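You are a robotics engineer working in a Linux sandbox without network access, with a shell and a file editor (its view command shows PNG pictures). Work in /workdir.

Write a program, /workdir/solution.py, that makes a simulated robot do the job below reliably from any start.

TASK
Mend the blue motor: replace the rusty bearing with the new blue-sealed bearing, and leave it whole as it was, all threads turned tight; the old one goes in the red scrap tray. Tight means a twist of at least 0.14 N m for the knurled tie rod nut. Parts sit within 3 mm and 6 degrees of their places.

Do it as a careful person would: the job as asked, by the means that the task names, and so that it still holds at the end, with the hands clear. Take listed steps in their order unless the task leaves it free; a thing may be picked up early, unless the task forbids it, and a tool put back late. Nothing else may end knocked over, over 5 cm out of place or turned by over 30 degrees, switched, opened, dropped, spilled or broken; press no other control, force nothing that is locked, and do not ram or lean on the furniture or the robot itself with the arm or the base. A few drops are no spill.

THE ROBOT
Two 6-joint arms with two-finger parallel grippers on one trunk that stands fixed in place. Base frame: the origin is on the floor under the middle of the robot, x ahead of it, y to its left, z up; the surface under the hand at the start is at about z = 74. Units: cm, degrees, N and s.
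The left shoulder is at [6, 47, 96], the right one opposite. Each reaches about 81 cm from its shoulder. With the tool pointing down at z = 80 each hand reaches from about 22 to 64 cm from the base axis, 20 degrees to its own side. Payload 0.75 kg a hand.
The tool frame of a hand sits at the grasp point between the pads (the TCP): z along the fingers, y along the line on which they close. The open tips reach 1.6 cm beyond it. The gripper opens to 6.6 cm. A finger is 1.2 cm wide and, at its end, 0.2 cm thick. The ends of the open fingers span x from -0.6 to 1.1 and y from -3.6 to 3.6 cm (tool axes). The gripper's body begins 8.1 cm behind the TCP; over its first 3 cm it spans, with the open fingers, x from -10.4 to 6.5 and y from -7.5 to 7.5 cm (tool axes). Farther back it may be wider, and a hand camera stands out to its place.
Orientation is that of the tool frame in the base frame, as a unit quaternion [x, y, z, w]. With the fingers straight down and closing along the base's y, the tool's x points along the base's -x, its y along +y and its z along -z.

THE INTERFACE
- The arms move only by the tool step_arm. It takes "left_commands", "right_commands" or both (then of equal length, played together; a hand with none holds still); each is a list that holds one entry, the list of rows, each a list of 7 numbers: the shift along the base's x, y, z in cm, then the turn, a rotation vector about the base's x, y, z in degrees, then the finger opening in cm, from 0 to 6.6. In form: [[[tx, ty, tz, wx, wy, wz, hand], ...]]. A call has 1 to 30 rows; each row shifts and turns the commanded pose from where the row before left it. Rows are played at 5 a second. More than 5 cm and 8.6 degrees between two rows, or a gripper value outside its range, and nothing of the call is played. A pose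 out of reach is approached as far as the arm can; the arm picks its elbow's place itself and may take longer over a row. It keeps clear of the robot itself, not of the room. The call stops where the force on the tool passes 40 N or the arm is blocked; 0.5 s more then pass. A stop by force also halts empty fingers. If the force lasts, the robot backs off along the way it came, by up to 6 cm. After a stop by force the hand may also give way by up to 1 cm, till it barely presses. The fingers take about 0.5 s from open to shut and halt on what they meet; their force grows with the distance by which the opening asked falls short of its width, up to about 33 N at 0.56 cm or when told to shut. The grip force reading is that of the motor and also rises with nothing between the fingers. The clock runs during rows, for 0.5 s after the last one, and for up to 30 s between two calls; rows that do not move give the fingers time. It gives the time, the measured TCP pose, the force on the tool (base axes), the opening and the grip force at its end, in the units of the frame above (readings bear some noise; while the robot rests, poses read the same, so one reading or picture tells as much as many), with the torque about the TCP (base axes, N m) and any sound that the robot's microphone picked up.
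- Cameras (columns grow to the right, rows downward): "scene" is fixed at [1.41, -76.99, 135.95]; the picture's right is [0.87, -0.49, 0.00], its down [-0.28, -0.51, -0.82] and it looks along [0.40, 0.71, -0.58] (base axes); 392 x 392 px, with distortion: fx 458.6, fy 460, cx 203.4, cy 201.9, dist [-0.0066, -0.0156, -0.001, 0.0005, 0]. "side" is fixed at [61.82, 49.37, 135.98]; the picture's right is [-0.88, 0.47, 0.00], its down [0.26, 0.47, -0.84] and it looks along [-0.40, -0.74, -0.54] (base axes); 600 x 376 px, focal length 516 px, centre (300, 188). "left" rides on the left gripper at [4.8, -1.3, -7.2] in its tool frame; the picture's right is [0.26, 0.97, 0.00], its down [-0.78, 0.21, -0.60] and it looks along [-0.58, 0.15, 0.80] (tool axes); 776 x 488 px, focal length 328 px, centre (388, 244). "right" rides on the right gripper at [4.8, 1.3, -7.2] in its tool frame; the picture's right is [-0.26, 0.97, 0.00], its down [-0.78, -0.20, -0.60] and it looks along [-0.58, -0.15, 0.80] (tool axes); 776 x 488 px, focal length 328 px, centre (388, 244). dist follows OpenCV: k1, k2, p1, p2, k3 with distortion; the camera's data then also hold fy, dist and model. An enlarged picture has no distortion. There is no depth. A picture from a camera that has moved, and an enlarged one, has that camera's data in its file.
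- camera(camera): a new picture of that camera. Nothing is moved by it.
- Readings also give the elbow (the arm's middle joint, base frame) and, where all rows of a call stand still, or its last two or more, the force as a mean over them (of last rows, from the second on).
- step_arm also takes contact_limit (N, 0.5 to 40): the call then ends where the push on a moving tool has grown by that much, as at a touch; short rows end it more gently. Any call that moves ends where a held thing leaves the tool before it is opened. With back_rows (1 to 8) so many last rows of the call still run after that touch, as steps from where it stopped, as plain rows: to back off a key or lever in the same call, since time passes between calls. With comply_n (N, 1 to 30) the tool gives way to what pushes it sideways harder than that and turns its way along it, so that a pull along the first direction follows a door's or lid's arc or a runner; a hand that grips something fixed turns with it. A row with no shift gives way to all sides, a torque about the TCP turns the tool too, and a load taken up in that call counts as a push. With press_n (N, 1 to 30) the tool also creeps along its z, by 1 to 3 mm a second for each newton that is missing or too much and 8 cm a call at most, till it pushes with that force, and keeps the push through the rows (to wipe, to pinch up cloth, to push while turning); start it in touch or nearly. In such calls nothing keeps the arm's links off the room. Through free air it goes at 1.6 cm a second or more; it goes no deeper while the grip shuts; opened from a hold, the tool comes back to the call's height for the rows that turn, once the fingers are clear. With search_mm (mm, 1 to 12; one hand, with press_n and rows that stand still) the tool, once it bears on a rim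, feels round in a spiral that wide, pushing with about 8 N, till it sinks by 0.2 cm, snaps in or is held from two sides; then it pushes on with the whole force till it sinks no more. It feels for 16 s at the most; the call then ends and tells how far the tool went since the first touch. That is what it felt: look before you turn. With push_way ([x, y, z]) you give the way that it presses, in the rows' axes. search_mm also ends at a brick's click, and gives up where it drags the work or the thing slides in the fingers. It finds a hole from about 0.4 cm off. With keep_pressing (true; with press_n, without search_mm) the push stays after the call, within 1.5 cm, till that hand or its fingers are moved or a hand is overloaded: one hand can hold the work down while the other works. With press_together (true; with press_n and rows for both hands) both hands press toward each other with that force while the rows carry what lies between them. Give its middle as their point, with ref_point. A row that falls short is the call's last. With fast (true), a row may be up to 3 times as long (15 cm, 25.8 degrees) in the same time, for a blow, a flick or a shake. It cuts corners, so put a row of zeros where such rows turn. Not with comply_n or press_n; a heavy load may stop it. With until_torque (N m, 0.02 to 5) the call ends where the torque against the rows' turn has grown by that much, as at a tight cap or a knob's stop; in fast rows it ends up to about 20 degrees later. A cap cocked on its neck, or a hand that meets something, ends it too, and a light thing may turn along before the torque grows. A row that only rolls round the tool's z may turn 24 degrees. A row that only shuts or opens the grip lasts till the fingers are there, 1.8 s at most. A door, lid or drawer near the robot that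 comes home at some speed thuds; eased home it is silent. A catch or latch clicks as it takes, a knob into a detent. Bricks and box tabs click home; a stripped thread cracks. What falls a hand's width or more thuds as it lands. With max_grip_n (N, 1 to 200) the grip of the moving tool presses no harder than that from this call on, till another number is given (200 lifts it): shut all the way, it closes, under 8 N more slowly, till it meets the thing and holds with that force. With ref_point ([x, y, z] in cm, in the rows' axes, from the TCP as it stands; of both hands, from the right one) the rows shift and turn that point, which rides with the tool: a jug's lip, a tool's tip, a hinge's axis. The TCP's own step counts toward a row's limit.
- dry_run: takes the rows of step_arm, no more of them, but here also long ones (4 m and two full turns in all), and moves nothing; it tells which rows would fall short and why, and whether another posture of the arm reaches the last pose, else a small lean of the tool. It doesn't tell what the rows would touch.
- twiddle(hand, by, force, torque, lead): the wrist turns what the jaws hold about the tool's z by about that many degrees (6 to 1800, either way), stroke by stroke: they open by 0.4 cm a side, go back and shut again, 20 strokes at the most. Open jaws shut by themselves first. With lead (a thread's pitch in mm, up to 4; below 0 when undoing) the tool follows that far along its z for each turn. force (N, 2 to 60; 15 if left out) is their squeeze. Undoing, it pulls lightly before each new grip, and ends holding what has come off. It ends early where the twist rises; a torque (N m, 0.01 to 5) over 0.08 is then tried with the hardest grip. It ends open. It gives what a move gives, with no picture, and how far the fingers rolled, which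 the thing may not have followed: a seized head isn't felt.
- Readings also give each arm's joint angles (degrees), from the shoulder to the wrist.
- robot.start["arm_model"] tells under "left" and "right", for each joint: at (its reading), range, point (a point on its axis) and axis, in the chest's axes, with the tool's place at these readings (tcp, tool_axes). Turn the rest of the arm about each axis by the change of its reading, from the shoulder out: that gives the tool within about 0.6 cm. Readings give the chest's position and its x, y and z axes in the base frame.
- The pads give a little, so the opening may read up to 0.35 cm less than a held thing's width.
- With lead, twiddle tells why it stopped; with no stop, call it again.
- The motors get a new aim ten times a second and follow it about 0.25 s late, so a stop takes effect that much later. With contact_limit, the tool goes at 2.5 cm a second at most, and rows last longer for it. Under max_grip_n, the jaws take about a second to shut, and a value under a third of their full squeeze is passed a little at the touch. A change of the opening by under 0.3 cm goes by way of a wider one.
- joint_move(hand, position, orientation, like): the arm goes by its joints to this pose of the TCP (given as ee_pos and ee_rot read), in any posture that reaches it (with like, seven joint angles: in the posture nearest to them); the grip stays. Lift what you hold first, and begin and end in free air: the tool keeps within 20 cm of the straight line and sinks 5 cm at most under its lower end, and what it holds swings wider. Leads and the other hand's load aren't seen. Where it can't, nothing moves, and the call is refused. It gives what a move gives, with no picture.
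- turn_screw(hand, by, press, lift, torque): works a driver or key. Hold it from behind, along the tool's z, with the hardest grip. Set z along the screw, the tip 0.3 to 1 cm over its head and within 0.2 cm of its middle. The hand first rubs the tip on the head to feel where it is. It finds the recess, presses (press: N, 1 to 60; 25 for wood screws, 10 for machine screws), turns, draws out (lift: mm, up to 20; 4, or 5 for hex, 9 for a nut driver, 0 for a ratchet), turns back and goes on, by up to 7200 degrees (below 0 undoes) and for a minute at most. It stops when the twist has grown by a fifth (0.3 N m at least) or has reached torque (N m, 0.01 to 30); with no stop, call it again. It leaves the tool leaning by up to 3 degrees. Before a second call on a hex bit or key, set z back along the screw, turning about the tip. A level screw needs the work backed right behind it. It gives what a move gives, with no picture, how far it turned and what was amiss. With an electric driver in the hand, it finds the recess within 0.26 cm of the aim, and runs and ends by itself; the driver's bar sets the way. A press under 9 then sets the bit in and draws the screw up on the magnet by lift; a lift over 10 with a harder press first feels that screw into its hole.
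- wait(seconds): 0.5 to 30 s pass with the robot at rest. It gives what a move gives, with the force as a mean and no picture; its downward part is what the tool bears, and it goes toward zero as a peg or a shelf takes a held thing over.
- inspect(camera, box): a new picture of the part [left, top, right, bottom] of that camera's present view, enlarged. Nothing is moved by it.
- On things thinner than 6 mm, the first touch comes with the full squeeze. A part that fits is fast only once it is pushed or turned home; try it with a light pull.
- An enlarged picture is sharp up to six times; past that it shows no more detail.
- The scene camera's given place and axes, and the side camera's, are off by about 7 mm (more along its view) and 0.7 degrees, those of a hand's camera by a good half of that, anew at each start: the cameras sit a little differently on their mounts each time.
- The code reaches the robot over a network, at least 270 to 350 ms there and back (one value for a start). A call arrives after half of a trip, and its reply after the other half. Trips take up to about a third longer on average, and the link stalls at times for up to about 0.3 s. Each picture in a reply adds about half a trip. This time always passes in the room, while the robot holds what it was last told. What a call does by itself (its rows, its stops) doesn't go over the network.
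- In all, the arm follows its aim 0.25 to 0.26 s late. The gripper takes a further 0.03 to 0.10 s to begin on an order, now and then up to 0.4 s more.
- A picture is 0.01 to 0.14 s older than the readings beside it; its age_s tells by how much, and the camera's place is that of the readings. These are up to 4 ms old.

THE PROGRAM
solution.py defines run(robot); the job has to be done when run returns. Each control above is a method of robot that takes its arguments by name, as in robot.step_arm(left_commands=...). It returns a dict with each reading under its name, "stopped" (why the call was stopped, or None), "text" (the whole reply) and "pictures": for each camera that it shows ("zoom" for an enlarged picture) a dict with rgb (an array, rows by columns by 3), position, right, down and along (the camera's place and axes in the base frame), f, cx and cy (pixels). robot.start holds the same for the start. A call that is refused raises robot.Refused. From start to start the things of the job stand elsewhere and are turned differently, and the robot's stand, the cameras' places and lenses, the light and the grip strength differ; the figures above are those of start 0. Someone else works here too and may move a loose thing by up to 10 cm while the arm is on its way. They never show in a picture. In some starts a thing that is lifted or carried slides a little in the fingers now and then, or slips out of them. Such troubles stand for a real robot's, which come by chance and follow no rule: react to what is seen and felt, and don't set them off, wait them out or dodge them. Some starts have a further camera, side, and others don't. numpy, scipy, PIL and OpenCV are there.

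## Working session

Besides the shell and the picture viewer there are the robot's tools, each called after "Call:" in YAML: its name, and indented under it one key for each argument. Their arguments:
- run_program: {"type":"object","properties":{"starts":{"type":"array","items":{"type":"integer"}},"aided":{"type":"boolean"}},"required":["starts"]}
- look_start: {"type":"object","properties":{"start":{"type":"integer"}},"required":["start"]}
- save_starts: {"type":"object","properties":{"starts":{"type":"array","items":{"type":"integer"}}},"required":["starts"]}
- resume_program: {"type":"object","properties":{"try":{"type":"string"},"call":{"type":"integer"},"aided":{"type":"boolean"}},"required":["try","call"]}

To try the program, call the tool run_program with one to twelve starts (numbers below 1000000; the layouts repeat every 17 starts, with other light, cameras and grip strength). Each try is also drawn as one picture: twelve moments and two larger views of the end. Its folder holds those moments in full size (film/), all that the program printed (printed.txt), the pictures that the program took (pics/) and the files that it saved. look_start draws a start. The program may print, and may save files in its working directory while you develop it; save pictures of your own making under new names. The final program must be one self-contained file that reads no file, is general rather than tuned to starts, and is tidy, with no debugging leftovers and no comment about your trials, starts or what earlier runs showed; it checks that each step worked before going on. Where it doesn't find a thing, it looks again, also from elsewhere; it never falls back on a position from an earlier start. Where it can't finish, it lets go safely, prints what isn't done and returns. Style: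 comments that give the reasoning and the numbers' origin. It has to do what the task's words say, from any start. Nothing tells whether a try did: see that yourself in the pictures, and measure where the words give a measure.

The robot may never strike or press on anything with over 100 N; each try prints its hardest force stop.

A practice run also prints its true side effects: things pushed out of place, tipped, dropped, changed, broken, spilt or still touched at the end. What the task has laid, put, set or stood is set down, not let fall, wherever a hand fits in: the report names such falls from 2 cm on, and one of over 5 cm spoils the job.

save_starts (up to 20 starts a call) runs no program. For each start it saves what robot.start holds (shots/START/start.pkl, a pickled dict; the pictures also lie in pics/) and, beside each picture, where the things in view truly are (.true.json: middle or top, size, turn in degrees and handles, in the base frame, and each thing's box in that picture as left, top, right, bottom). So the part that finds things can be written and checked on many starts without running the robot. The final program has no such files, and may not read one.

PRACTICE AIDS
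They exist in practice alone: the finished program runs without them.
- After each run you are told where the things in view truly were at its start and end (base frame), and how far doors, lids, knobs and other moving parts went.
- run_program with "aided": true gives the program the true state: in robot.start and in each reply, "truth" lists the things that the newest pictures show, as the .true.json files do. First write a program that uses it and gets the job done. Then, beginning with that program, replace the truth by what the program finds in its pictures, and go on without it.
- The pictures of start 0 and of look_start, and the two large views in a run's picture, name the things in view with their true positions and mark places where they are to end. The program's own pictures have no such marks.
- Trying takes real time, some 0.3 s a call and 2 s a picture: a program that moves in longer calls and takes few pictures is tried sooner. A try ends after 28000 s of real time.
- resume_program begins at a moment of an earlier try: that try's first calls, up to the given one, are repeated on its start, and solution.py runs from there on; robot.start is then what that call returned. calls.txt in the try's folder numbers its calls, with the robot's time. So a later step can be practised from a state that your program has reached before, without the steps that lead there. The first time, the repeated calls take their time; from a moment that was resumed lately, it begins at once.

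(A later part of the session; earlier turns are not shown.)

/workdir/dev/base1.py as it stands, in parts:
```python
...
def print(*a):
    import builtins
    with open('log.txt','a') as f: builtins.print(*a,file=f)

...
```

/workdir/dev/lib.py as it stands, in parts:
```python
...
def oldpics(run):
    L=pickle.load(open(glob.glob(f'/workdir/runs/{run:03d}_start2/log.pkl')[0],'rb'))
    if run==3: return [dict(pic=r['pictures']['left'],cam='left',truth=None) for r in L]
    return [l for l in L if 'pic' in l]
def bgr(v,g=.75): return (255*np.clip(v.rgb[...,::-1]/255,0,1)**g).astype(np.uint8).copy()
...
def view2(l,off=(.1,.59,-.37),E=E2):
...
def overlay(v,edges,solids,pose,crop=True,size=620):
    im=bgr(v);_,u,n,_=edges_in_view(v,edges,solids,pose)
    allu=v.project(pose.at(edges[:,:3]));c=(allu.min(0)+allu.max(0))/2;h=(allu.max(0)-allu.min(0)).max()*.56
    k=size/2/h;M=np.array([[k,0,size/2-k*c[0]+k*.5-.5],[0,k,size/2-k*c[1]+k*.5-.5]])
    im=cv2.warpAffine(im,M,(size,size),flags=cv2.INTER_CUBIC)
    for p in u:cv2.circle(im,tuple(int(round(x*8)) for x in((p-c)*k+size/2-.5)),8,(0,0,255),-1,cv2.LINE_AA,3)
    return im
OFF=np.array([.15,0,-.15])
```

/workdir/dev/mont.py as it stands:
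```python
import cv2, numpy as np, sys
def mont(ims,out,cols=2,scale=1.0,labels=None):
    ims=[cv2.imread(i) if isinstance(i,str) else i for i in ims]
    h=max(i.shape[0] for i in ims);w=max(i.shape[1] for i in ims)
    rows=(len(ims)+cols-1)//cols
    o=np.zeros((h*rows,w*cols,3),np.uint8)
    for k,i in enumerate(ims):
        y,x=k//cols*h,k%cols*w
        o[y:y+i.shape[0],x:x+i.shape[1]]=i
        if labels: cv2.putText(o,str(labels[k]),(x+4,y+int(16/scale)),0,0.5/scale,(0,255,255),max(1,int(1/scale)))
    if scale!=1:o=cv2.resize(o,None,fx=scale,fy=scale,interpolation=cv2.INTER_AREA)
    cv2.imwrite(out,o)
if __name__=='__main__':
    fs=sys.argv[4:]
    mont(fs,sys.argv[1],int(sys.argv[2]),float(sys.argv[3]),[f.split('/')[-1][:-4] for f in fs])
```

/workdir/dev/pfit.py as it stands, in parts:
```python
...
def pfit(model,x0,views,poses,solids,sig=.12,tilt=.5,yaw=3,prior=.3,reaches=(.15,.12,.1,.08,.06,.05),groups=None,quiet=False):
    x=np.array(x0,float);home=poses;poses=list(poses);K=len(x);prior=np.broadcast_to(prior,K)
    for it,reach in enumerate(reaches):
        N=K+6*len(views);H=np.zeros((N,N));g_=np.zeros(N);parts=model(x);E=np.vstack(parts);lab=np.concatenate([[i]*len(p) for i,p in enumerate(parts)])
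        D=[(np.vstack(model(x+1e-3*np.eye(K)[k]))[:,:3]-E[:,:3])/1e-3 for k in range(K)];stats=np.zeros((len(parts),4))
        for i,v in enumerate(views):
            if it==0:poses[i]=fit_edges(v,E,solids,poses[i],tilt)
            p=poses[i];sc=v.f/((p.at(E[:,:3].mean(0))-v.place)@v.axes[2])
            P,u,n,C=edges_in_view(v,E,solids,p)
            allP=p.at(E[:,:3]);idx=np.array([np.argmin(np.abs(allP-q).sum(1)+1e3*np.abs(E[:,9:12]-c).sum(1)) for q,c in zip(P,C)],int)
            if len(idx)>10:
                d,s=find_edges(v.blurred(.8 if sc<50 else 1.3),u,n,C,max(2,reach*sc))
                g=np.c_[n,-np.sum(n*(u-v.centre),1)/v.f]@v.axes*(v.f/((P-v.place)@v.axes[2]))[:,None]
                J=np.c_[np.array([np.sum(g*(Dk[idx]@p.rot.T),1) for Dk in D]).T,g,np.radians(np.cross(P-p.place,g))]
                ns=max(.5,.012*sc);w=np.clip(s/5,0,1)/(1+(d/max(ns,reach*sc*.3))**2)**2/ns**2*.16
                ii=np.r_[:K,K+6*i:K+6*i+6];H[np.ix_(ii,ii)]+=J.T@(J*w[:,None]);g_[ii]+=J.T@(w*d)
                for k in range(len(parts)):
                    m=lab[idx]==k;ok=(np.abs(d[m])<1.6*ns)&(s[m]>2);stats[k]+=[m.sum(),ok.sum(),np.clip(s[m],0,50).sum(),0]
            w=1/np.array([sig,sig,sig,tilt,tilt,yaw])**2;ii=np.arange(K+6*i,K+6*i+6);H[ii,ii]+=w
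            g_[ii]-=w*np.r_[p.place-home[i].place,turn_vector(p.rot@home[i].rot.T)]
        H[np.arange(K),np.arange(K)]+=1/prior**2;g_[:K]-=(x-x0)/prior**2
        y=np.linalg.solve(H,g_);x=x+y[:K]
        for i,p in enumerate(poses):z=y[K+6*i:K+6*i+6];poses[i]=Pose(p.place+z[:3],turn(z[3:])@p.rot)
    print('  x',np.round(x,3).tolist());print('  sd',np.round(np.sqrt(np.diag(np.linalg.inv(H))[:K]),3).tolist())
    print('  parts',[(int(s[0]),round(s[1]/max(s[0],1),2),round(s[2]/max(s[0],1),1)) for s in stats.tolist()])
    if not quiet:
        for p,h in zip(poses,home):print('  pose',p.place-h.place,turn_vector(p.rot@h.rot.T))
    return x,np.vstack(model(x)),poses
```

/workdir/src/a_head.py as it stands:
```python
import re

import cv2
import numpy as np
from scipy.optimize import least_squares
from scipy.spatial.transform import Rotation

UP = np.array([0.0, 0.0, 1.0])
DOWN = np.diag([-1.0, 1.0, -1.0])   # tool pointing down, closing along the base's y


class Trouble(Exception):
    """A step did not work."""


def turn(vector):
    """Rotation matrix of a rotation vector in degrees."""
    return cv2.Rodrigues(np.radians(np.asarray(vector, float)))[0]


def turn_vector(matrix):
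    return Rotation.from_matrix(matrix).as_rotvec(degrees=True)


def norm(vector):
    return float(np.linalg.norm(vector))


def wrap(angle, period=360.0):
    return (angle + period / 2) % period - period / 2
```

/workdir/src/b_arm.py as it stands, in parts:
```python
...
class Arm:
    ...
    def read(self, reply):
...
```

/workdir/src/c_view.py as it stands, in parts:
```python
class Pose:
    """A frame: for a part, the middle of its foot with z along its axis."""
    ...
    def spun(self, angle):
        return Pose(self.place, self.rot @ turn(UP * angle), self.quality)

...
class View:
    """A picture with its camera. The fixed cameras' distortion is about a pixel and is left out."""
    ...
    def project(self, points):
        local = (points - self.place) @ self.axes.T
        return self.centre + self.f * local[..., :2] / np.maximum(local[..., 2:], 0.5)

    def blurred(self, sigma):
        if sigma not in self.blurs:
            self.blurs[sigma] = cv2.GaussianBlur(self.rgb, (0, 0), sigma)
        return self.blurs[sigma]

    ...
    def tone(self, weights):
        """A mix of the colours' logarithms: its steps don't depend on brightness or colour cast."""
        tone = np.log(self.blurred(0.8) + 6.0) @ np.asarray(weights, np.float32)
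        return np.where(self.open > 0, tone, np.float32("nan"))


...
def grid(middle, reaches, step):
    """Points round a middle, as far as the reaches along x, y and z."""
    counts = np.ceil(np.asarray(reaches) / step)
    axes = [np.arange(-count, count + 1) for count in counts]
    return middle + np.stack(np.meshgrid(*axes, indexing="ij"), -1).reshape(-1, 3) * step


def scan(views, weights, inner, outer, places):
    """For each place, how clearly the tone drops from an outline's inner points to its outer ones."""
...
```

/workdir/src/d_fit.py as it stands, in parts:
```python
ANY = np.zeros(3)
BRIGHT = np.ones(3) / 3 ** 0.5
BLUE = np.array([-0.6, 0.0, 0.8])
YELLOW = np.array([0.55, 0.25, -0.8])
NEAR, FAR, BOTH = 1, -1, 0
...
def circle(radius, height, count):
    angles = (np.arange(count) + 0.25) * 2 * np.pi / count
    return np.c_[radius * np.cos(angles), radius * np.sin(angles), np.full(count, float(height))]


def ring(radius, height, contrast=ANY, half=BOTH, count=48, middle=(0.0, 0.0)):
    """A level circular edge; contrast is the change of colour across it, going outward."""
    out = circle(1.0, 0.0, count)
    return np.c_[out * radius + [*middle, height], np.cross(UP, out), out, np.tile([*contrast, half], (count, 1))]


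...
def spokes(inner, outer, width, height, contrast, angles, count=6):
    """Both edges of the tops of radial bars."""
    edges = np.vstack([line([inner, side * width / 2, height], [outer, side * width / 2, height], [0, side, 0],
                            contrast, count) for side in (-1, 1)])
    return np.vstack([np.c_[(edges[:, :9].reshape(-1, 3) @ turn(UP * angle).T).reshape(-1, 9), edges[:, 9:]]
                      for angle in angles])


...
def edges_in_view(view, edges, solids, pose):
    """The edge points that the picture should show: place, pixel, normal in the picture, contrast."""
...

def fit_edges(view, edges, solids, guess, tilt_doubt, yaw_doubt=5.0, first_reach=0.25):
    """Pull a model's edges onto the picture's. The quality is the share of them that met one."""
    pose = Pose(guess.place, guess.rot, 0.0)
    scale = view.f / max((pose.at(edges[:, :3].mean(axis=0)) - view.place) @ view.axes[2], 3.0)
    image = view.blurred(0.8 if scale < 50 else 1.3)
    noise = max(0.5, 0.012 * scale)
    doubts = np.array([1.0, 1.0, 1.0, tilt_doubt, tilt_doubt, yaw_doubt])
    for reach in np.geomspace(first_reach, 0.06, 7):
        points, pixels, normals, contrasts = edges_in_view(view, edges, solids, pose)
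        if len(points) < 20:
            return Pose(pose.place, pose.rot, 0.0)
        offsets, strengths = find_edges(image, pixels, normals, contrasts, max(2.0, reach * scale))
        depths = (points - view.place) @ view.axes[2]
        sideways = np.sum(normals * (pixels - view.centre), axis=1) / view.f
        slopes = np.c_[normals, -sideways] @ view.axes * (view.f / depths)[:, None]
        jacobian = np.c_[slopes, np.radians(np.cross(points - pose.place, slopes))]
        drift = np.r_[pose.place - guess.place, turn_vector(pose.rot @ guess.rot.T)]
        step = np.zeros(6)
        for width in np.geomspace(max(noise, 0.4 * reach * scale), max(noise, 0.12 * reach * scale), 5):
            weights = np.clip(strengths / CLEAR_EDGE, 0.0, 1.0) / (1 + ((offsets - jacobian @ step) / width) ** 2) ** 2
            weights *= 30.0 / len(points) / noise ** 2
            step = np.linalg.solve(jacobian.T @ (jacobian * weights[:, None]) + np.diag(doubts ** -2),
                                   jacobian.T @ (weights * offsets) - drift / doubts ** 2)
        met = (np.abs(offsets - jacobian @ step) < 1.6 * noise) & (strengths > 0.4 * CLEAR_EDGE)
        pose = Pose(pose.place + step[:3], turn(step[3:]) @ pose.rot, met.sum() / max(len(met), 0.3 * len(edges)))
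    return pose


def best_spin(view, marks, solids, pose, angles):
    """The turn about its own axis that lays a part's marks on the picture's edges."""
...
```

View /tmp/m.png

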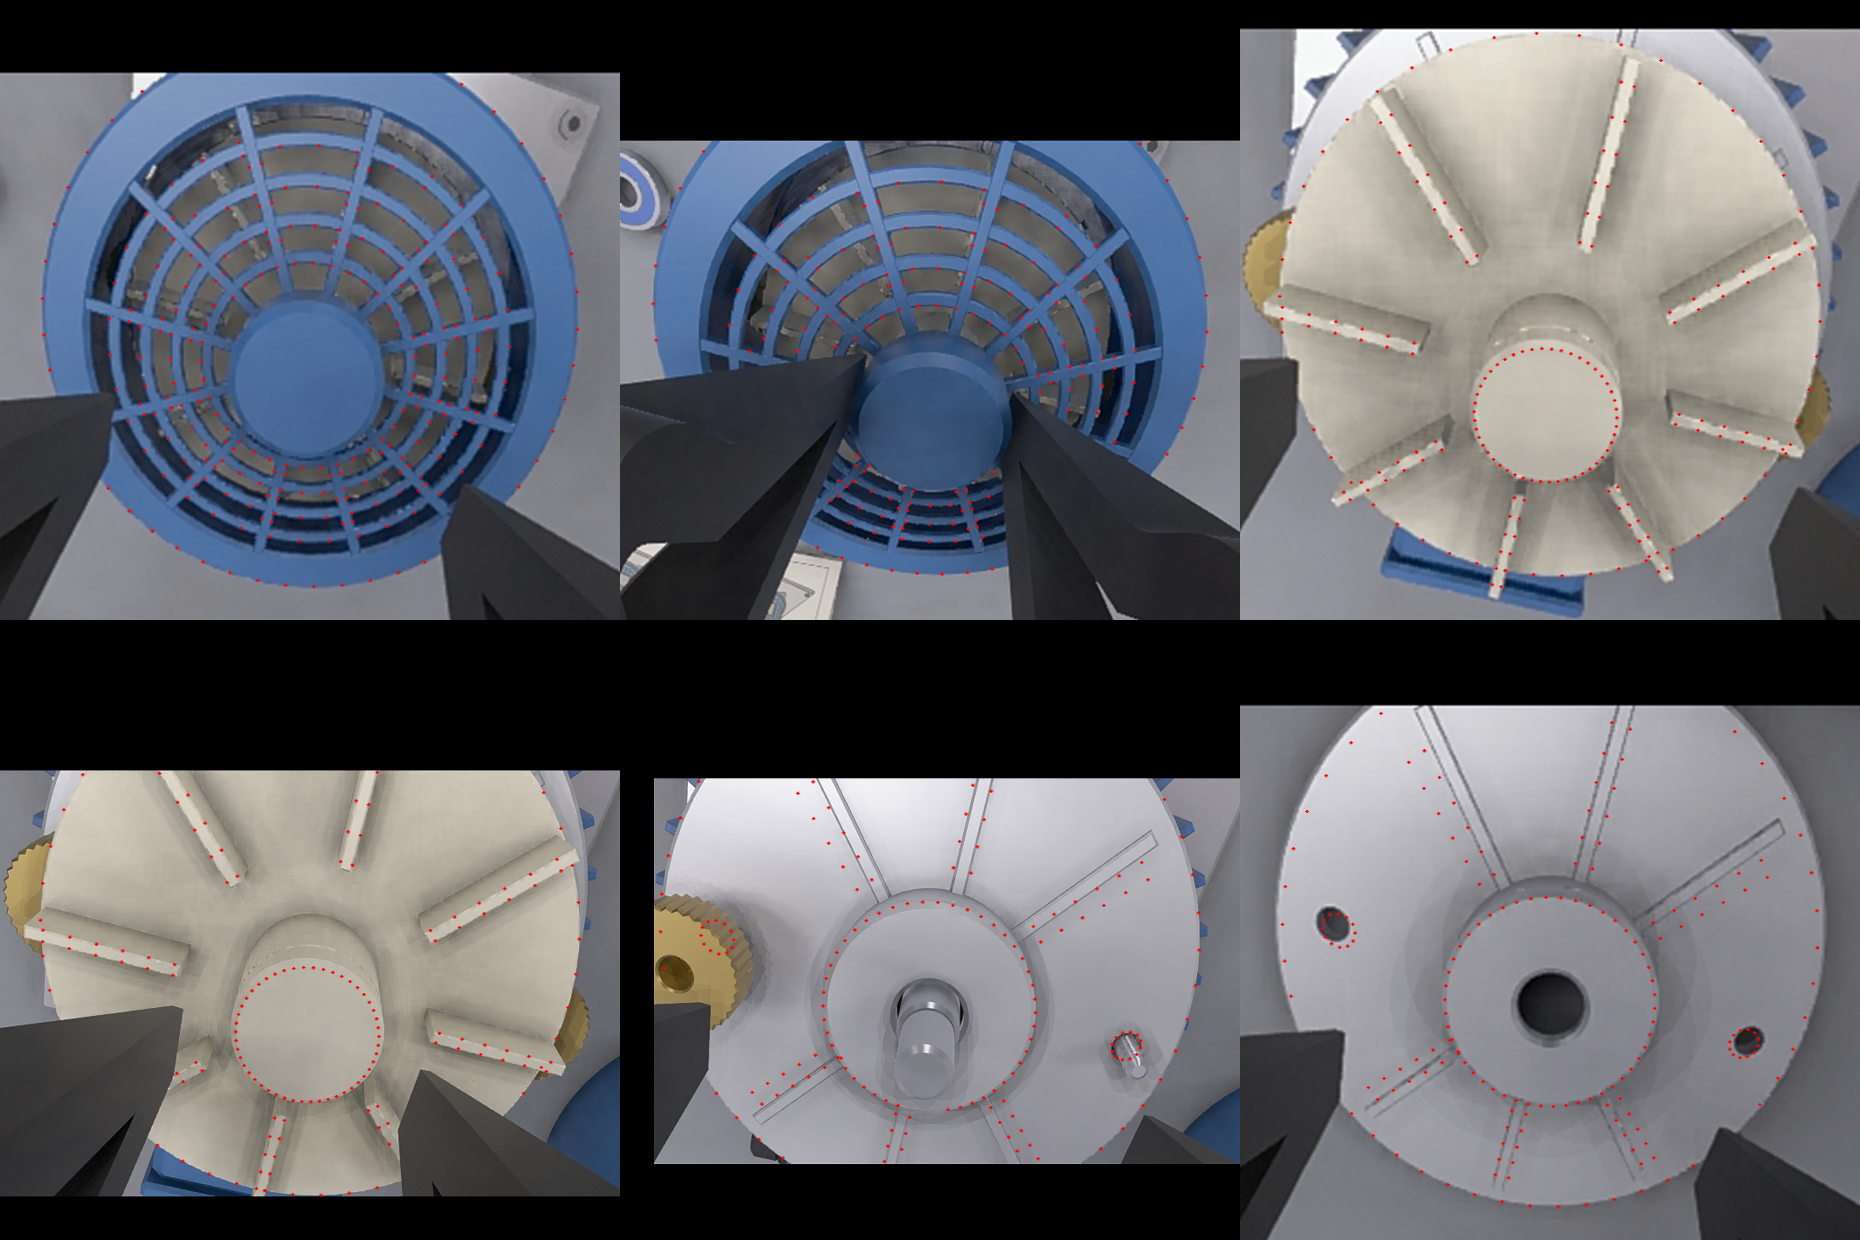

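```bash
cd /workdir && python3 - <<'E'
s=open('/workdir/dev/pfit.py').read()
a=s.index("            allP=");b=s.index("            if len(idx)>10")
s=s[:a]+"            E2_=E.copy();E2_[:,9]=np.arange(len(E));idx=edges_in_view(v,E2_,solids,p)[3][:,0].astype(int)\n"+s[b:]
open('/workdir/dev/pfit.py','w').write(s)
E
cat > /tmp/a.py <<'E'
exec(open('/workdir/dev/lib.py').read());exec(open('/workdir/dev/pfit.py').read())
P3,P8,P9,P13,P14,P17,P18,P19=[oldpics(r) for r in(3,8,9,13,14,17,18,19)]
ims=[]
def go(name,ls,ps,model,x0,solids,show,yaw0=90,**k):
    print(name);V=[view2(l,off=(.08,.6,-.39),E=turn([2.08,-1.22,-.6]).T) for l in ls]
    x,e,poses=pfit(model,x0,V,[Pose(np.array(p)+OFF).spun(yaw0) for p in ps],solids,**k)
    for i in show:ims.append(overlay(V[i],e,solids,poses[i],size=470))
ls=P8[5:8]+P9[0:3]
def fan(x):return [ring(x[0],x[1],-YELLOW,FAR),ring(x[0],x[2],-YELLOW,NEAR),ring(x[3],x[4],ANY,FAR),ring(x[7],x[4],-BRIGHT,NEAR),spokes(2.3,4.4,x[5],x[6],-BRIGHT,range(0,360,45))]
go('fan',ls,[(37,15,86.9)]*6,fan,[4.79,.25,.1,1.117,2.7,.18,1.45,1.2],[(1.05,0,2.6)],[3])
ls=[P13[4],P13[5],P13[2],P17[0],P17[1],P17[2],P14[9],P9[7],P18[1],P9[6]]
def shield(x):
    a=x[8]*10
    return [ring(x[0],x[1],ANY,FAR),ring(x[0],0,ANY,NEAR),ring(x[2],x[3],ANY,FAR),ring(x[9],x[3],ANY,NEAR),ring(x[4],x[3],BRIGHT,NEAR,24),spokes(2.5,4.8,x[5],x[6],BRIGHT,(a,90,180-a,180+a,270,360-a)),ring(x[7],x[1],BRIGHT,count=12,middle=(4.5,0)),ring(x[7],x[1],BRIGHT,count=12,middle=(-4.5,0))]
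go('shield',ls,[(37,15,84)]*8+[(26.9,45.2,74),(37,15,84)],shield,[5.61,.57,2.075,1.95,.76,.33,.65,.3,5,2.0],[(1.9,0,1.8),(.52,2,5)],[1,3,8])
ls=[P18[i] for i in(8,4,5,6)]
def rusty(x):return [ring(x[0],x[1],ANY,FAR),ring(x[0],x[2],ANY,NEAR),ring(x[3],x[4],BRIGHT),ring(x[5],x[4],-BRIGHT),ring(x[6],x[4],ANY,BOTH)]
go('rusty',ls,[(24.9,22,74),(37,15,84.4),(37,15,84.4),(36.9,14.9,90.4)],rusty,[1.6,.9,0,1.4,.95,.84,.62],[],[0,2])
ls=[P18[i] for i in(10,11,12,13)]
def new(x):return [ring(x[0],x[1],ANY,FAR),ring(x[0],x[2],ANY,NEAR),ring(x[3],x[4],-BLUE),ring(x[5],x[4],BLUE),ring(x[6],x[7],ANY,NEAR)]
go('new',ls,[(38.3,0.1,74),(38.3,0,74),(37,15,89.5),(37,15,84.4)],new,[1.6,.9,0,1.38,.9,.84,.6,.9],[],[0,1])
ls=[P13[2],P13[0],P17[0],P13[1],P9[6],P9[8],P9[7]]
def nut(x):return [ring(x[0],x[1],-YELLOW,FAR),ring(x[0],x[2],-YELLOW,NEAR),ring(x[3],x[4],ANY,BOTH,24),ring(x[5],x[4],ANY,NEAR)]
go('nut',ls,[(37,10.5,85.05),(36.5,19.8,90.65),(37,10.5,90.85),(43.9,47.4,74),(37,10.5,84.6),(37,19.5,84.6),(37,19.5,84.6)],nut,[1.075,2.,1,.315,2.05,1.03],[],[0,1,3,6])
mont(ims,'/tmp/m.png',4,1)
E
python3 /tmp/a.py
```

```text
fan
  x [4.761, 0.348, 0.169, 1.185, 2.645, 0.187, 1.4, 1.203]
  sd [0.03, 0.084, 0.092, 0.013, 0.071, 0.005, 0.075, 0.011]
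  parts [(179, 0.64, 5.6), (40, 0.62, 4.3), (152, 0.72, 26.4), (118, 0.79, 14.7), (454, 0.8, 29.5)]
  pose [ 0.09 -0.05  0.05] [-0.03 -0.32 -0.3 ]
  pose [ 0.02 -0.02  0.02] [-0.14 -0.36 -0.66]
  pose [0.02 0.07 0.  ] [-0.01  0.04 -3.17]
  pose [ 0.01 -0.03 -0.02] [-0.23 -0.4  -0.68]
  pose [-0.05  0.   -0.02] [-0.03 -0.24 -0.88]
  pose [-0.04  0.   -0.03] [-0.21 -0.38 -0.81]
shield
  x [5.621, 0.595, 2.088, 1.934, 0.767, 0.344, 0.657, 0.333, 5.009, 2.0]
  sd [0.01, 0.033, 0.007, 0.031, 0.006, 0.005, 0.03, 0.006, 0.006, 0.006]
  parts [(239, 0.73, 32.2), (30, 0.37, 24.4), (240, 0.74, 15.9), (187, 0.72, 11.1), (110, 0.79, 25.7), (559, 0.74, 16.5), (92, 0.63, 20.9), (99, 0.33, 15.3)]
  pose [ 0.1  -0.03  0.01] [-0.06 -0.11 -0.59]
  pose [0.04 0.02 0.  ] [-0.22 -0.3  -0.77]
  pose [ 0.1  -0.08 -0.  ] [-0.36 -0.18 -0.34]
  pose [ 0.17 -0.05 -0.04] [-0.42 -0.12 -0.09]
  pose [0.08 0.01 0.  ] [-0.12 -0.17 -0.42]
  pose [ 0.03  0.07 -0.03] [-0.04 -0.41 -0.56]
  pose [ 0.06 -0.01  0.02] [-0.24 -0.11 -0.41]
  pose [ 0.03 -0.07  0.02] [0.1  0.16 0.66]
  pose [-0.23 -0.    0.06] [-0.19  0.3  -1.19]
  pose [ 0.05 -0.01  0.01] [-0.1  -0.26 -0.74]
rusty
  x [1.598, 0.935, -0.022, 1.398, 0.9, 0.837, 0.603]
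  sd [0.016, 0.105, 0.115, 0.013, 0.104, 0.008, 0.006]
  parts [(75, 0.81, 12.5), (74, 1.0, 20.8), (170, 0.82, 9.0), (192, 0.62, 7.5), (192, 0.78, 13.4)]
  pose [ 0.09 -0.04  0.02] [-0.15  0.04 -0.  ]
  pose [0.01 0.02 0.04] [-0.06 -0.11  0.  ]
  pose [-0.05 -0.   -0.06] [-0.18  0.06 -0.  ]
  pose [-0.01  0.03 -0.01] [-0.24 -0.01 -0.  ]
new
  x [1.588, 0.913, -0.03, 1.364, 0.862, 0.845, 0.597, 0.861]
  sd [0.016, 0.1, 0.112, 0.012, 0.099, 0.008, 0.009, 0.101]
  parts [(77, 0.9, 23.1), (75, 0.71, 8.3), (179, 0.96, 7.6), (192, 0.93, 7.2), (88, 0.86, 22.2)]
  pose [ 0.04 -0.07 -0.07] [-0.11 -0.16 -0.01]
  pose [-0.05  0.05 -0.04] [-0.2  -0.39 -0.  ]
  pose [-0.05  0.04  0.02] [-0.2  -0.23  0.  ]
  pose [ 0.05 -0.05  0.07] [ 0.  0. -0.]
nut
  x [1.075, 1.963, 0.956, 0.317, 2.001, 1.045]
  sd [0.01, 0.077, 0.084, 0.006, 0.074, 0.009]
  parts [(139, 0.81, 9.3), (138, 0.72, 5.4), (168, 0.69, 25.5), (135, 0.67, 12.7)]
  pose [ 0.06 -0.05 -0.02] [ 0.01 -0.07 -0.  ]
  pose [0.03 0.07 0.06] [-0.02  0.16  0.  ]
  pose [-0.   -0.02 -0.  ] [ 0.03 -0.01 -0.  ]
  pose [-0.23 -0.05  0.01] [-0.   -0.09 -0.  ]
  pose [ 0.01 -0.04 -0.03] [ 0.03 -0.07  0.  ]
  pose [ 0.06  0.04 -0.01] [-0.01 -0.04  0.  ]
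  pose [ 0.01 -0.05 -0.04] [0.05 0.   0.  ]
```

View /tmp/m.png

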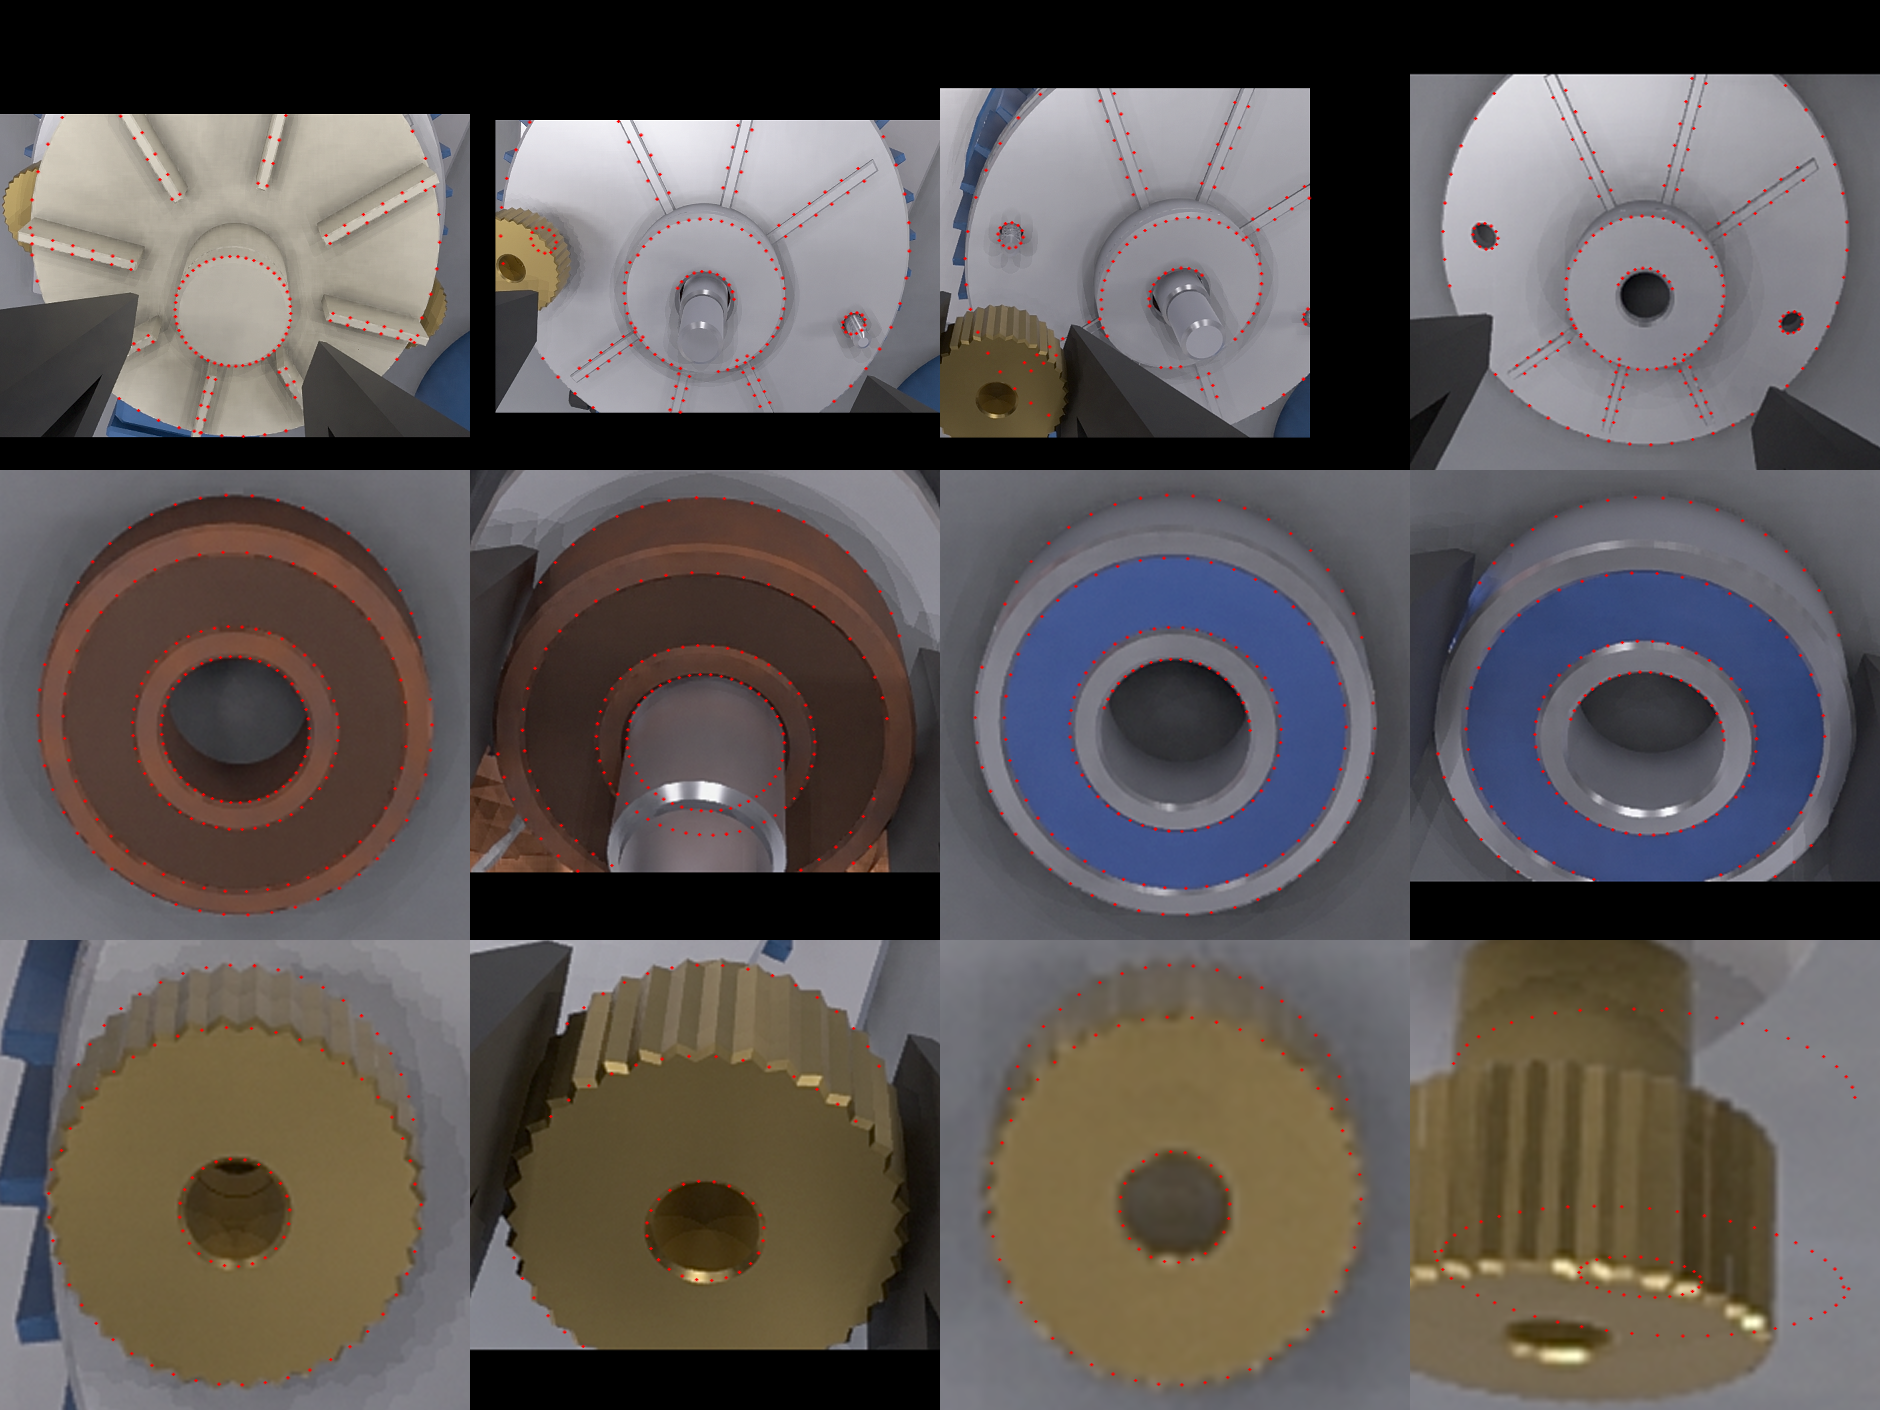

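```bash
cd /workdir && python3 - <<'E'
s=open('/workdir/src/d_fit.py').read()
s=s.replace("def fit_edges(view, edges, solids, guess, tilt_doubt, yaw_doubt=5.0, first_reach=0.25):","def fit_edges(view, edges, solids, guess, tilt_doubt, yaw_doubt=5.0, first_reach=0.25, grain=0.012):")
s=s.replace("""    image = view.blurred(0.8 if scale < 50 else 1.3)
    noise = max(0.5, 0.012 * scale)
""","""    noise = max(0.5, grain * scale)
    image = view.blurred(round(float(np.clip(noise, 0.8, 3.0)), 1))
""")
s=s.replace("np.geomspace(first_reach, 0.06, 7)","np.geomspace(first_reach, 0.04 + 2 * grain, 7)")
s=s.replace("""        depths = (points""","""        strengths *= max(1.0, min(noise, 3.0))
        depths = (points""")
open('/workdir/src/d_fit.py','w').write(s)
E
cat > src/e_shapes.py <<'E'
@dataclass
class Shape:
    name: str
    radius: float
    height: float
    tone: tuple                  # weights of the colours' logarithms that make it stand out by 1 or more
    outline: tuple               # pairs of points, just inside and just outside
    spins: tuple = (0.0,)        # turns at which the outline is tried
    rim: np.ndarray = None       # the edges that are fitted first
    details: np.ndarray = None   # the other round edges
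    marks: np.ndarray = None     # the edges that show its turn
    period: float = 0.0          # the marks repeat after so many degrees
    solids: tuple = ()           # what hides edges
    grain: float = 0.012         # how rough its edges are
    width: float = 0.0           # the opening read when it is held
    tip: float = 0.0             # height of the fingertips over its foot when it is held
    bite: float = 0.33           # the tool's x on its axis: the middle of the pads
    entry: float = 0.0           # height over its seat at which its foot meets the motor
    play: float = 0.2            # how far off its seat's axis it may come and still enter
    clicks: bool = False

    def grasp(self, yaw, lean):
        """The tool in the part's frame. It leans only about the closing line, so the pads lie flat."""
        rot = turn(UP * yaw) @ turn([0.0, -lean, 0.0]) @ DOWN
        bite = rot @ [self.bite, 0.0, 1.1]
        lowest = min(rot[2] @ [x, 0.0, 1.6] for x in (-0.11, 0.84))
        return Pose([-bite[0], -bite[1], self.tip - lowest], rot)


def round_outline(*rings, count=16):
    return tuple(np.vstack([circle(ring_[k], ring_[2], count) for ring_ in rings]) for k in (0, 1))


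def straight_outline(corners, margin, count):
    """Pairs of points along the sides between these corners, which run anticlockwise round a flat face."""
    corners, pairs = np.array(corners, float), []
    normal = np.cross(corners[1] - corners[0], corners[2] - corners[1])
    for start, end in zip(corners, corners[1:]):
        out = np.cross(end - start, normal)
        points = start + np.linspace(0.15, 0.85, count)[:, None] * (end - start)
        pairs.append([points - margin * out / norm(out), points + margin * out / norm(out)])
    return tuple(np.concatenate(pairs, axis=1))


COWL = Shape(
    "cowl", 6.15, 7.8, (-1.7, 0.0, 1.7), round_outline((5.5, 6.7, 6.4)),
    rim=ring(6.0, 6.46, -BLUE, FAR),
    details=np.vstack([ring(4.96, 6.24, BLUE, NEAR)]
                      + [ring(radius - 0.116, 6.5, BLUE, NEAR, 36) for radius in (2.32, 3.015, 3.71, 4.405)]
                      + [ring(radius + 0.116, 6.5, -BLUE, FAR, 36) for radius in (2.32, 3.015, 3.71, 4.405)]),
    marks=spokes(2.67, 4.06, 0.26, 6.5, -BLUE, range(0, 360, 30), 3), period=30.0, solids=((1.65, 6.3, 7.8),),
    width=3.28, tip=6.65, entry=6.0, clicks=True)
FAN = Shape(
    "fan", 4.8, 2.7, (3.0, 3.0, -6.0), round_outline((4.2, 5.4, 0.3)),
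    rim=np.vstack([ring(4.77, 0.33, -YELLOW, FAR), ring(4.77, 0.12, -YELLOW, NEAR)]),
    details=np.vstack([ring(1.185, 2.65, ANY, FAR, 24), ring(1.2, 2.65, -BRIGHT, NEAR, 24)]),
    marks=spokes(2.3, 4.4, 0.19, 1.4, -BRIGHT, range(0, 360, 45)), period=45.0, solids=((1.15, 0.0, 2.6),),
    width=2.23, tip=1.55, entry=2.1, clicks=True)
NUT = Shape(
    "nut", 1.1, 2.05, (-2.5, 5.0, -2.5), round_outline((0.7, 1.5, 1.9), count=12),
    rim=np.vstack([ring(1.075, 1.96, -YELLOW, FAR, 71), ring(1.075, 0.96, -YELLOW, NEAR, 71)]),
    details=np.vstack([ring(0.317, 2.0, ANY, BOTH, 36), ring(1.045, 2.0, ANY, NEAR, 71)]), grain=0.025,
    width=2.07, tip=0.75, bite=0.1, entry=1.35, play=0.12)
SHIELD = Shape(
    "end shield", 5.6, 2.0, (2.0, 2.0, 2.0), round_outline((5.2, 6.0, 0.55), (1.3, 0.4, 1.9)),
    rim=np.vstack([ring(5.62, 0.58, ANY, FAR), ring(5.62, 0.0, ANY, NEAR)]),
    details=np.vstack([ring(2.088, 1.93, ANY, FAR), ring(2.0, 1.93, ANY, NEAR), ring(0.767, 1.93, BRIGHT, NEAR, 24)]),
    marks=np.vstack([spokes(2.5, 4.8, 0.345, 0.65, BRIGHT, (50, 90, 130, 230, 270, 310))]
                    + [ring(0.333, 0.58, BRIGHT, count=12, middle=(x, 0.0)) for x in (-4.5, 4.5)]),
    period=180.0, solids=((1.95, 0.0, 1.85),), width=4.12, tip=0.85, entry=5.0)
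OLD_BEARING = Shape(
    "rusty bearing", 1.6, 1.0, (3.0, -3.0, 0.0), round_outline((1.15, 2.1, 0.9), (1.15, 0.2, 0.9), count=12),
    rim=np.vstack([ring(1.6, 0.93, ANY, FAR), ring(1.6, 0.0, ANY, NEAR)]),
    details=np.vstack([ring(1.4, 0.9, BRIGHT), ring(0.837, 0.9, -BRIGHT), ring(0.603, 0.9, ANY, NEAR)]),
    width=3.04, tip=0.2, entry=4.6)
NEW_BEARING = Shape(
    "new bearing", 1.6, 1.0, (-1.25, -1.25, 2.5), round_outline((1.1, 1.8, 0.9), (1.1, 0.4, 0.9), count=12),
    rim=np.vstack([ring(1.372, 0.88, -BLUE), ring(0.85, 0.88, BLUE)]),
    details=np.vstack([ring(1.6, 0.93, ANY, FAR), ring(1.6, 0.0, ANY, NEAR), ring(0.6, 0.88, ANY, NEAR)]),
    width=3.04, tip=0.2, entry=4.6)
TRAY = Shape(
    "scrap tray", 7.8, 3.0, (1.3, -1.3, 0.0),
    straight_outline([(6, 5, 3), (-6, 5, 3), (-6, -5, 3), (6, -5, 3), (6, 5, 3)], 0.9, 4), tuple(range(0, 180, 12)))
MOTOR = Shape("motor", 9.5, 17.4, (-1.7, 0.0, 1.7),
              round_outline((4.5, 8.0, 16.0), (4.5, 8.0, 11.0), (4.5, 8.5, 5.0), count=12))
LEAFLET = Shape(
    "leaflet", 23.0, 26.5, (3.2, 1.5, -2.2),
    straight_outline([(0, 21, 26.5), (-9.6, 21, 0), (-9.6, -21, 0), (0, -21, 26.5)], 1.8, 8), tuple(range(-36, 37, 4)))


def spot(views, shape, places):
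    """The place and turn at which a shape's outline stands out most."""
    best = Pose(places[0], quality=0.0)
    for spin in shape.spins:
        rot = turn(UP * spin)
        score = scan(views, shape.tone, shape.outline[0] @ rot.T, shape.outline[1] @ rot.T, places)
        if score.max() > best.quality:
            best = Pose(places[np.argmax(score)], rot, float(score.max()))
    return best


def scan_step(shape):
    return norm(shape.outline[0][0] - shape.outline[1][0]) / 3


def fit_shape(view, shape, guess, tilt_doubt, spin_doubt, solids=()):
    """A part's pose from a rough one: first by its rim, then by all its edges."""
    solids = shape.solids + tuple(solids)
    rough = fit_edges(view, shape.rim, solids, guess, tilt_doubt, 0.1, 1.5 * scan_step(shape), 2 * shape.grain)
    edges = np.vstack([shape.rim, shape.details])
    pose = fit_edges(view, edges, solids, Pose(rough.place, guess.rot if tilt_doubt < 1 else rough.rot),
                     tilt_doubt, 0.1, 0.25, shape.grain)
    if shape.period:
        reach = min(spin_doubt, shape.period / 2)
        pose = best_spin(view, shape.marks, solids, pose, np.arange(-reach, reach, 1.5))
        pose = fit_edges(view, np.vstack([edges, shape.marks]), solids, pose, tilt_doubt, 3.0, 0.15, shape.grain)
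    return pose
E
sed -i 's/^import re$/import re\nfrom dataclasses import dataclass/; /least_squares/d' src/a_head.py
python3 - <<'E'
s=open('/workdir/src/c_view.py').read()
s=s.replace('''        tone = np.log(self.blurred(0.8) + 6.0) @ np.asarray(weights, np.float32)
        return np.where(self.open > 0, tone, np.float32("nan"))''','''        if "log" not in self.blurs:
            self.blurs["log"] = np.log(self.blurred(0.8) + 12.0)
        return np.where(self.open > 0, self.blurs["log"] @ np.asarray(weights, np.float32), np.float32("nan"))''')
open('/workdir/src/c_view.py','w').write(s)
E
cat > /tmp/a.py <<'E'
exec(open('/workdir/dev/lib.py').read())
import time,json
for s in range(17):
    st=pickle.load(open(f'shots/{s}/start.pkl','rb'));T={}
    for f in glob.glob(f'shots/{s}/pics/*.true.json'):
        for t in json.load(open(f))['things']: T[t['name']]=t
    V=[View(st['pictures'][c]) for c in('scene',)]
    o=[]
    for sh,n,mid,r in((MOTOR,'blue fan cowl',(42,0),(25,40)),(TRAY,'red scrap tray',(42,0),(22,40)),(LEAFLET,'leaflet',(62,0),(25,45))):
        t=time.time();p=spot(V,sh,grid(np.array([*mid,74.]),[*r,0],scan_step(sh)))
        e=(p.place[:2]-T[n]['centre'][:2]) if n in T else p.place[:2]
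        o.append(f"{sh.name} {e.round(1)} y{turn_vector(p.rot)[2]:.0f}/{T[n]['yaw'] if n in T else ''} q{p.quality:.2f} t{time.time()-t:.1f}")
    print(s,' | '.join(o))
E
python3 /tmp/a.py
```

```text
0 motor [1.5 0. ] y0/-90.0 q0.61 t0.0 | scrap tray [0.5 0.6] y72/73.0 q0.84 t0.7 | leaflet [ 2.5 15.1] y-8/-95.0 q0.75 t0.4
1 motor [-2.3  6. ] y0/-90.0 q0.55 t0.0 | scrap tray [ 4.7 11.2] y60/-121.0 q0.14 t0.7 | leaflet [ 71.6 -19.2] y-12/ q0.79 t0.5
2 motor [-3.2 -3.3] y0/-90.0 q0.65 t0.0 | scrap tray [-4.4  0.1] y48/-65.0 q0.59 t0.7 | leaflet [ 69.2 -12. ] y-4/ q0.87 t0.5
3 motor [0.  1.2] y0/-90.0 q0.56 t0.0 | scrap tray [0.8 2.5] y72/-104.0 q0.83 t0.6 | leaflet [ 72.8 -34.8] y0/ q0.71 t0.5
4 motor [ 0.8 -1.8] y0/-90.0 q0.57 t0.0 | scrap tray [ 1.3 -1.3] y60/-116.0 q1.00 t0.6 | leaflet [74.  -7.2] y12/ q0.83 t0.4
5 motor [0.3 0.5] y0/-90.0 q0.65 t0.0 | scrap tray [0.5 0.9] y108/-69.0 q1.02 t0.6 | leaflet [ 1.3 -0.2] y8/-80.0 q0.67 t0.5
6 motor [-1.2  1.7] y0/-90.0 q0.59 t0.1 | scrap tray [-1.   1.3] y84/-94.0 q0.96 t0.8 | leaflet [-0.2  0.8] y4/-87.0 q0.76 t0.6
7 motor [-0.8 -1.8] y0/-90.0 q0.64 t0.0 | scrap tray [ 0.2 -0.9] y60/-124.0 q0.83 t0.8 | leaflet [ 0.7 -0.6] y-8/-98.0 q0.69 t0.6
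8 motor [-2. -3.] y0/-90.0 q0.64 t0.0 | scrap tray [-1.8 -0.4] y60/55.0 q0.51 t0.8 | leaflet [0.7 6.1] y-16/-101.0 q0.81 t0.6
9 motor [-0.3 -1.8] y0/-90.0 q0.61 t0.1 | scrap tray [ 0.2 -0.4] y84/-102.0 q0.94 t0.8 | leaflet [ 69.2 -13.2] y4/ q0.75 t0.5
10 motor [-3.5 -1.5] y0/-90.0 q0.64 t0.0 | scrap tray [-1.4 -1.1] y60/-123.0 q0.52 t0.7 | leaflet [ 65.6 -25.2] y-12/ q0.98 t0.5
11 motor [2.3 2.8] y0/-90.0 q0.61 t0.1 | scrap tray [1.5 1.2] y60/58.0 q0.96 t0.7 | leaflet [54.8  6. ] y28/ q0.56 t0.5
12 motor [0. 2.] y0/-90.0 q0.60 t0.1 | scrap tray [1.  1.2] y72/-99.0 q0.59 t0.8 | leaflet [ 74.  -15.6] y-4/ q0.85 t0.5
13 motor [-2.3  0.2] y0/-90.0 q0.72 t0.0 | scrap tray [-0.2  1.1] y108/22.0 q0.82 t0.7 | leaflet [ 1.1 17.9] y-16/-83.0 q0.81 t0.5
14 motor [-0.8 -2.2] y0/-90.0 q0.54 t0.0 | scrap tray [-0.7 -1.2] y156/162.0 q0.96 t0.7 | leaflet [1.4 5.3] y-4/-75.0 q0.79 t0.5
15 motor [-0.8 -1.5] y0/-90.0 q0.61 t0.0 | scrap tray [-0.3 -1.5] y84/82.0 q0.83 t0.6 | leaflet [ 64.4 -27.6] y16/ q0.71 t0.4
16 motor [-0.3 -3. ] y0/-90.0 q0.65 t0.0 | scrap tray [ 0.1 -2.5] y168/167.0 q0.98 t0.6 | leaflet [ 68.  -16.8] y-8/ q0.73 t0.5
```

```bash
cd /workdir && cat > /tmp/a.py <<'E'
exec(open('/workdir/dev/lib.py').read())
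import time,json
ims=[]
for s,c in((0,'side'),(5,'scene'),(13,'scene'),(7,'side'),(8,'scene'),(14,'side')):
    st=pickle.load(open(f'shots/{s}/start.pkl','rb'));T={}
    for f in glob.glob(f'shots/{s}/pics/*.true.json'):
        for t in json.load(open(f))['things']: T[t['name']]=t
    v=View(st['pictures'][c]);im=bgr(v,1);L=T['leaflet'];p=Pose([*L['centre'][:2],74]).spun(L['yaw']+90)
    for q,col in(([(0,21,26.5),(-9.6,21,0),(-9.6,-21,0),(0,-21,26.5)],(0,0,255)),([(9.6,21,26.5),(9.6,21,0),(9.6,-21,0),(9.6,-21,26.5)],(0,255,0))):
        cv2.polylines(im,[v.project(p.at(q)).astype(np.int32)],True,col,1)
    ims.append(im)
mont(ims,'/tmp/m.png',3,1)
E
python3 /tmp/a.py
```

```text
(no output)
```

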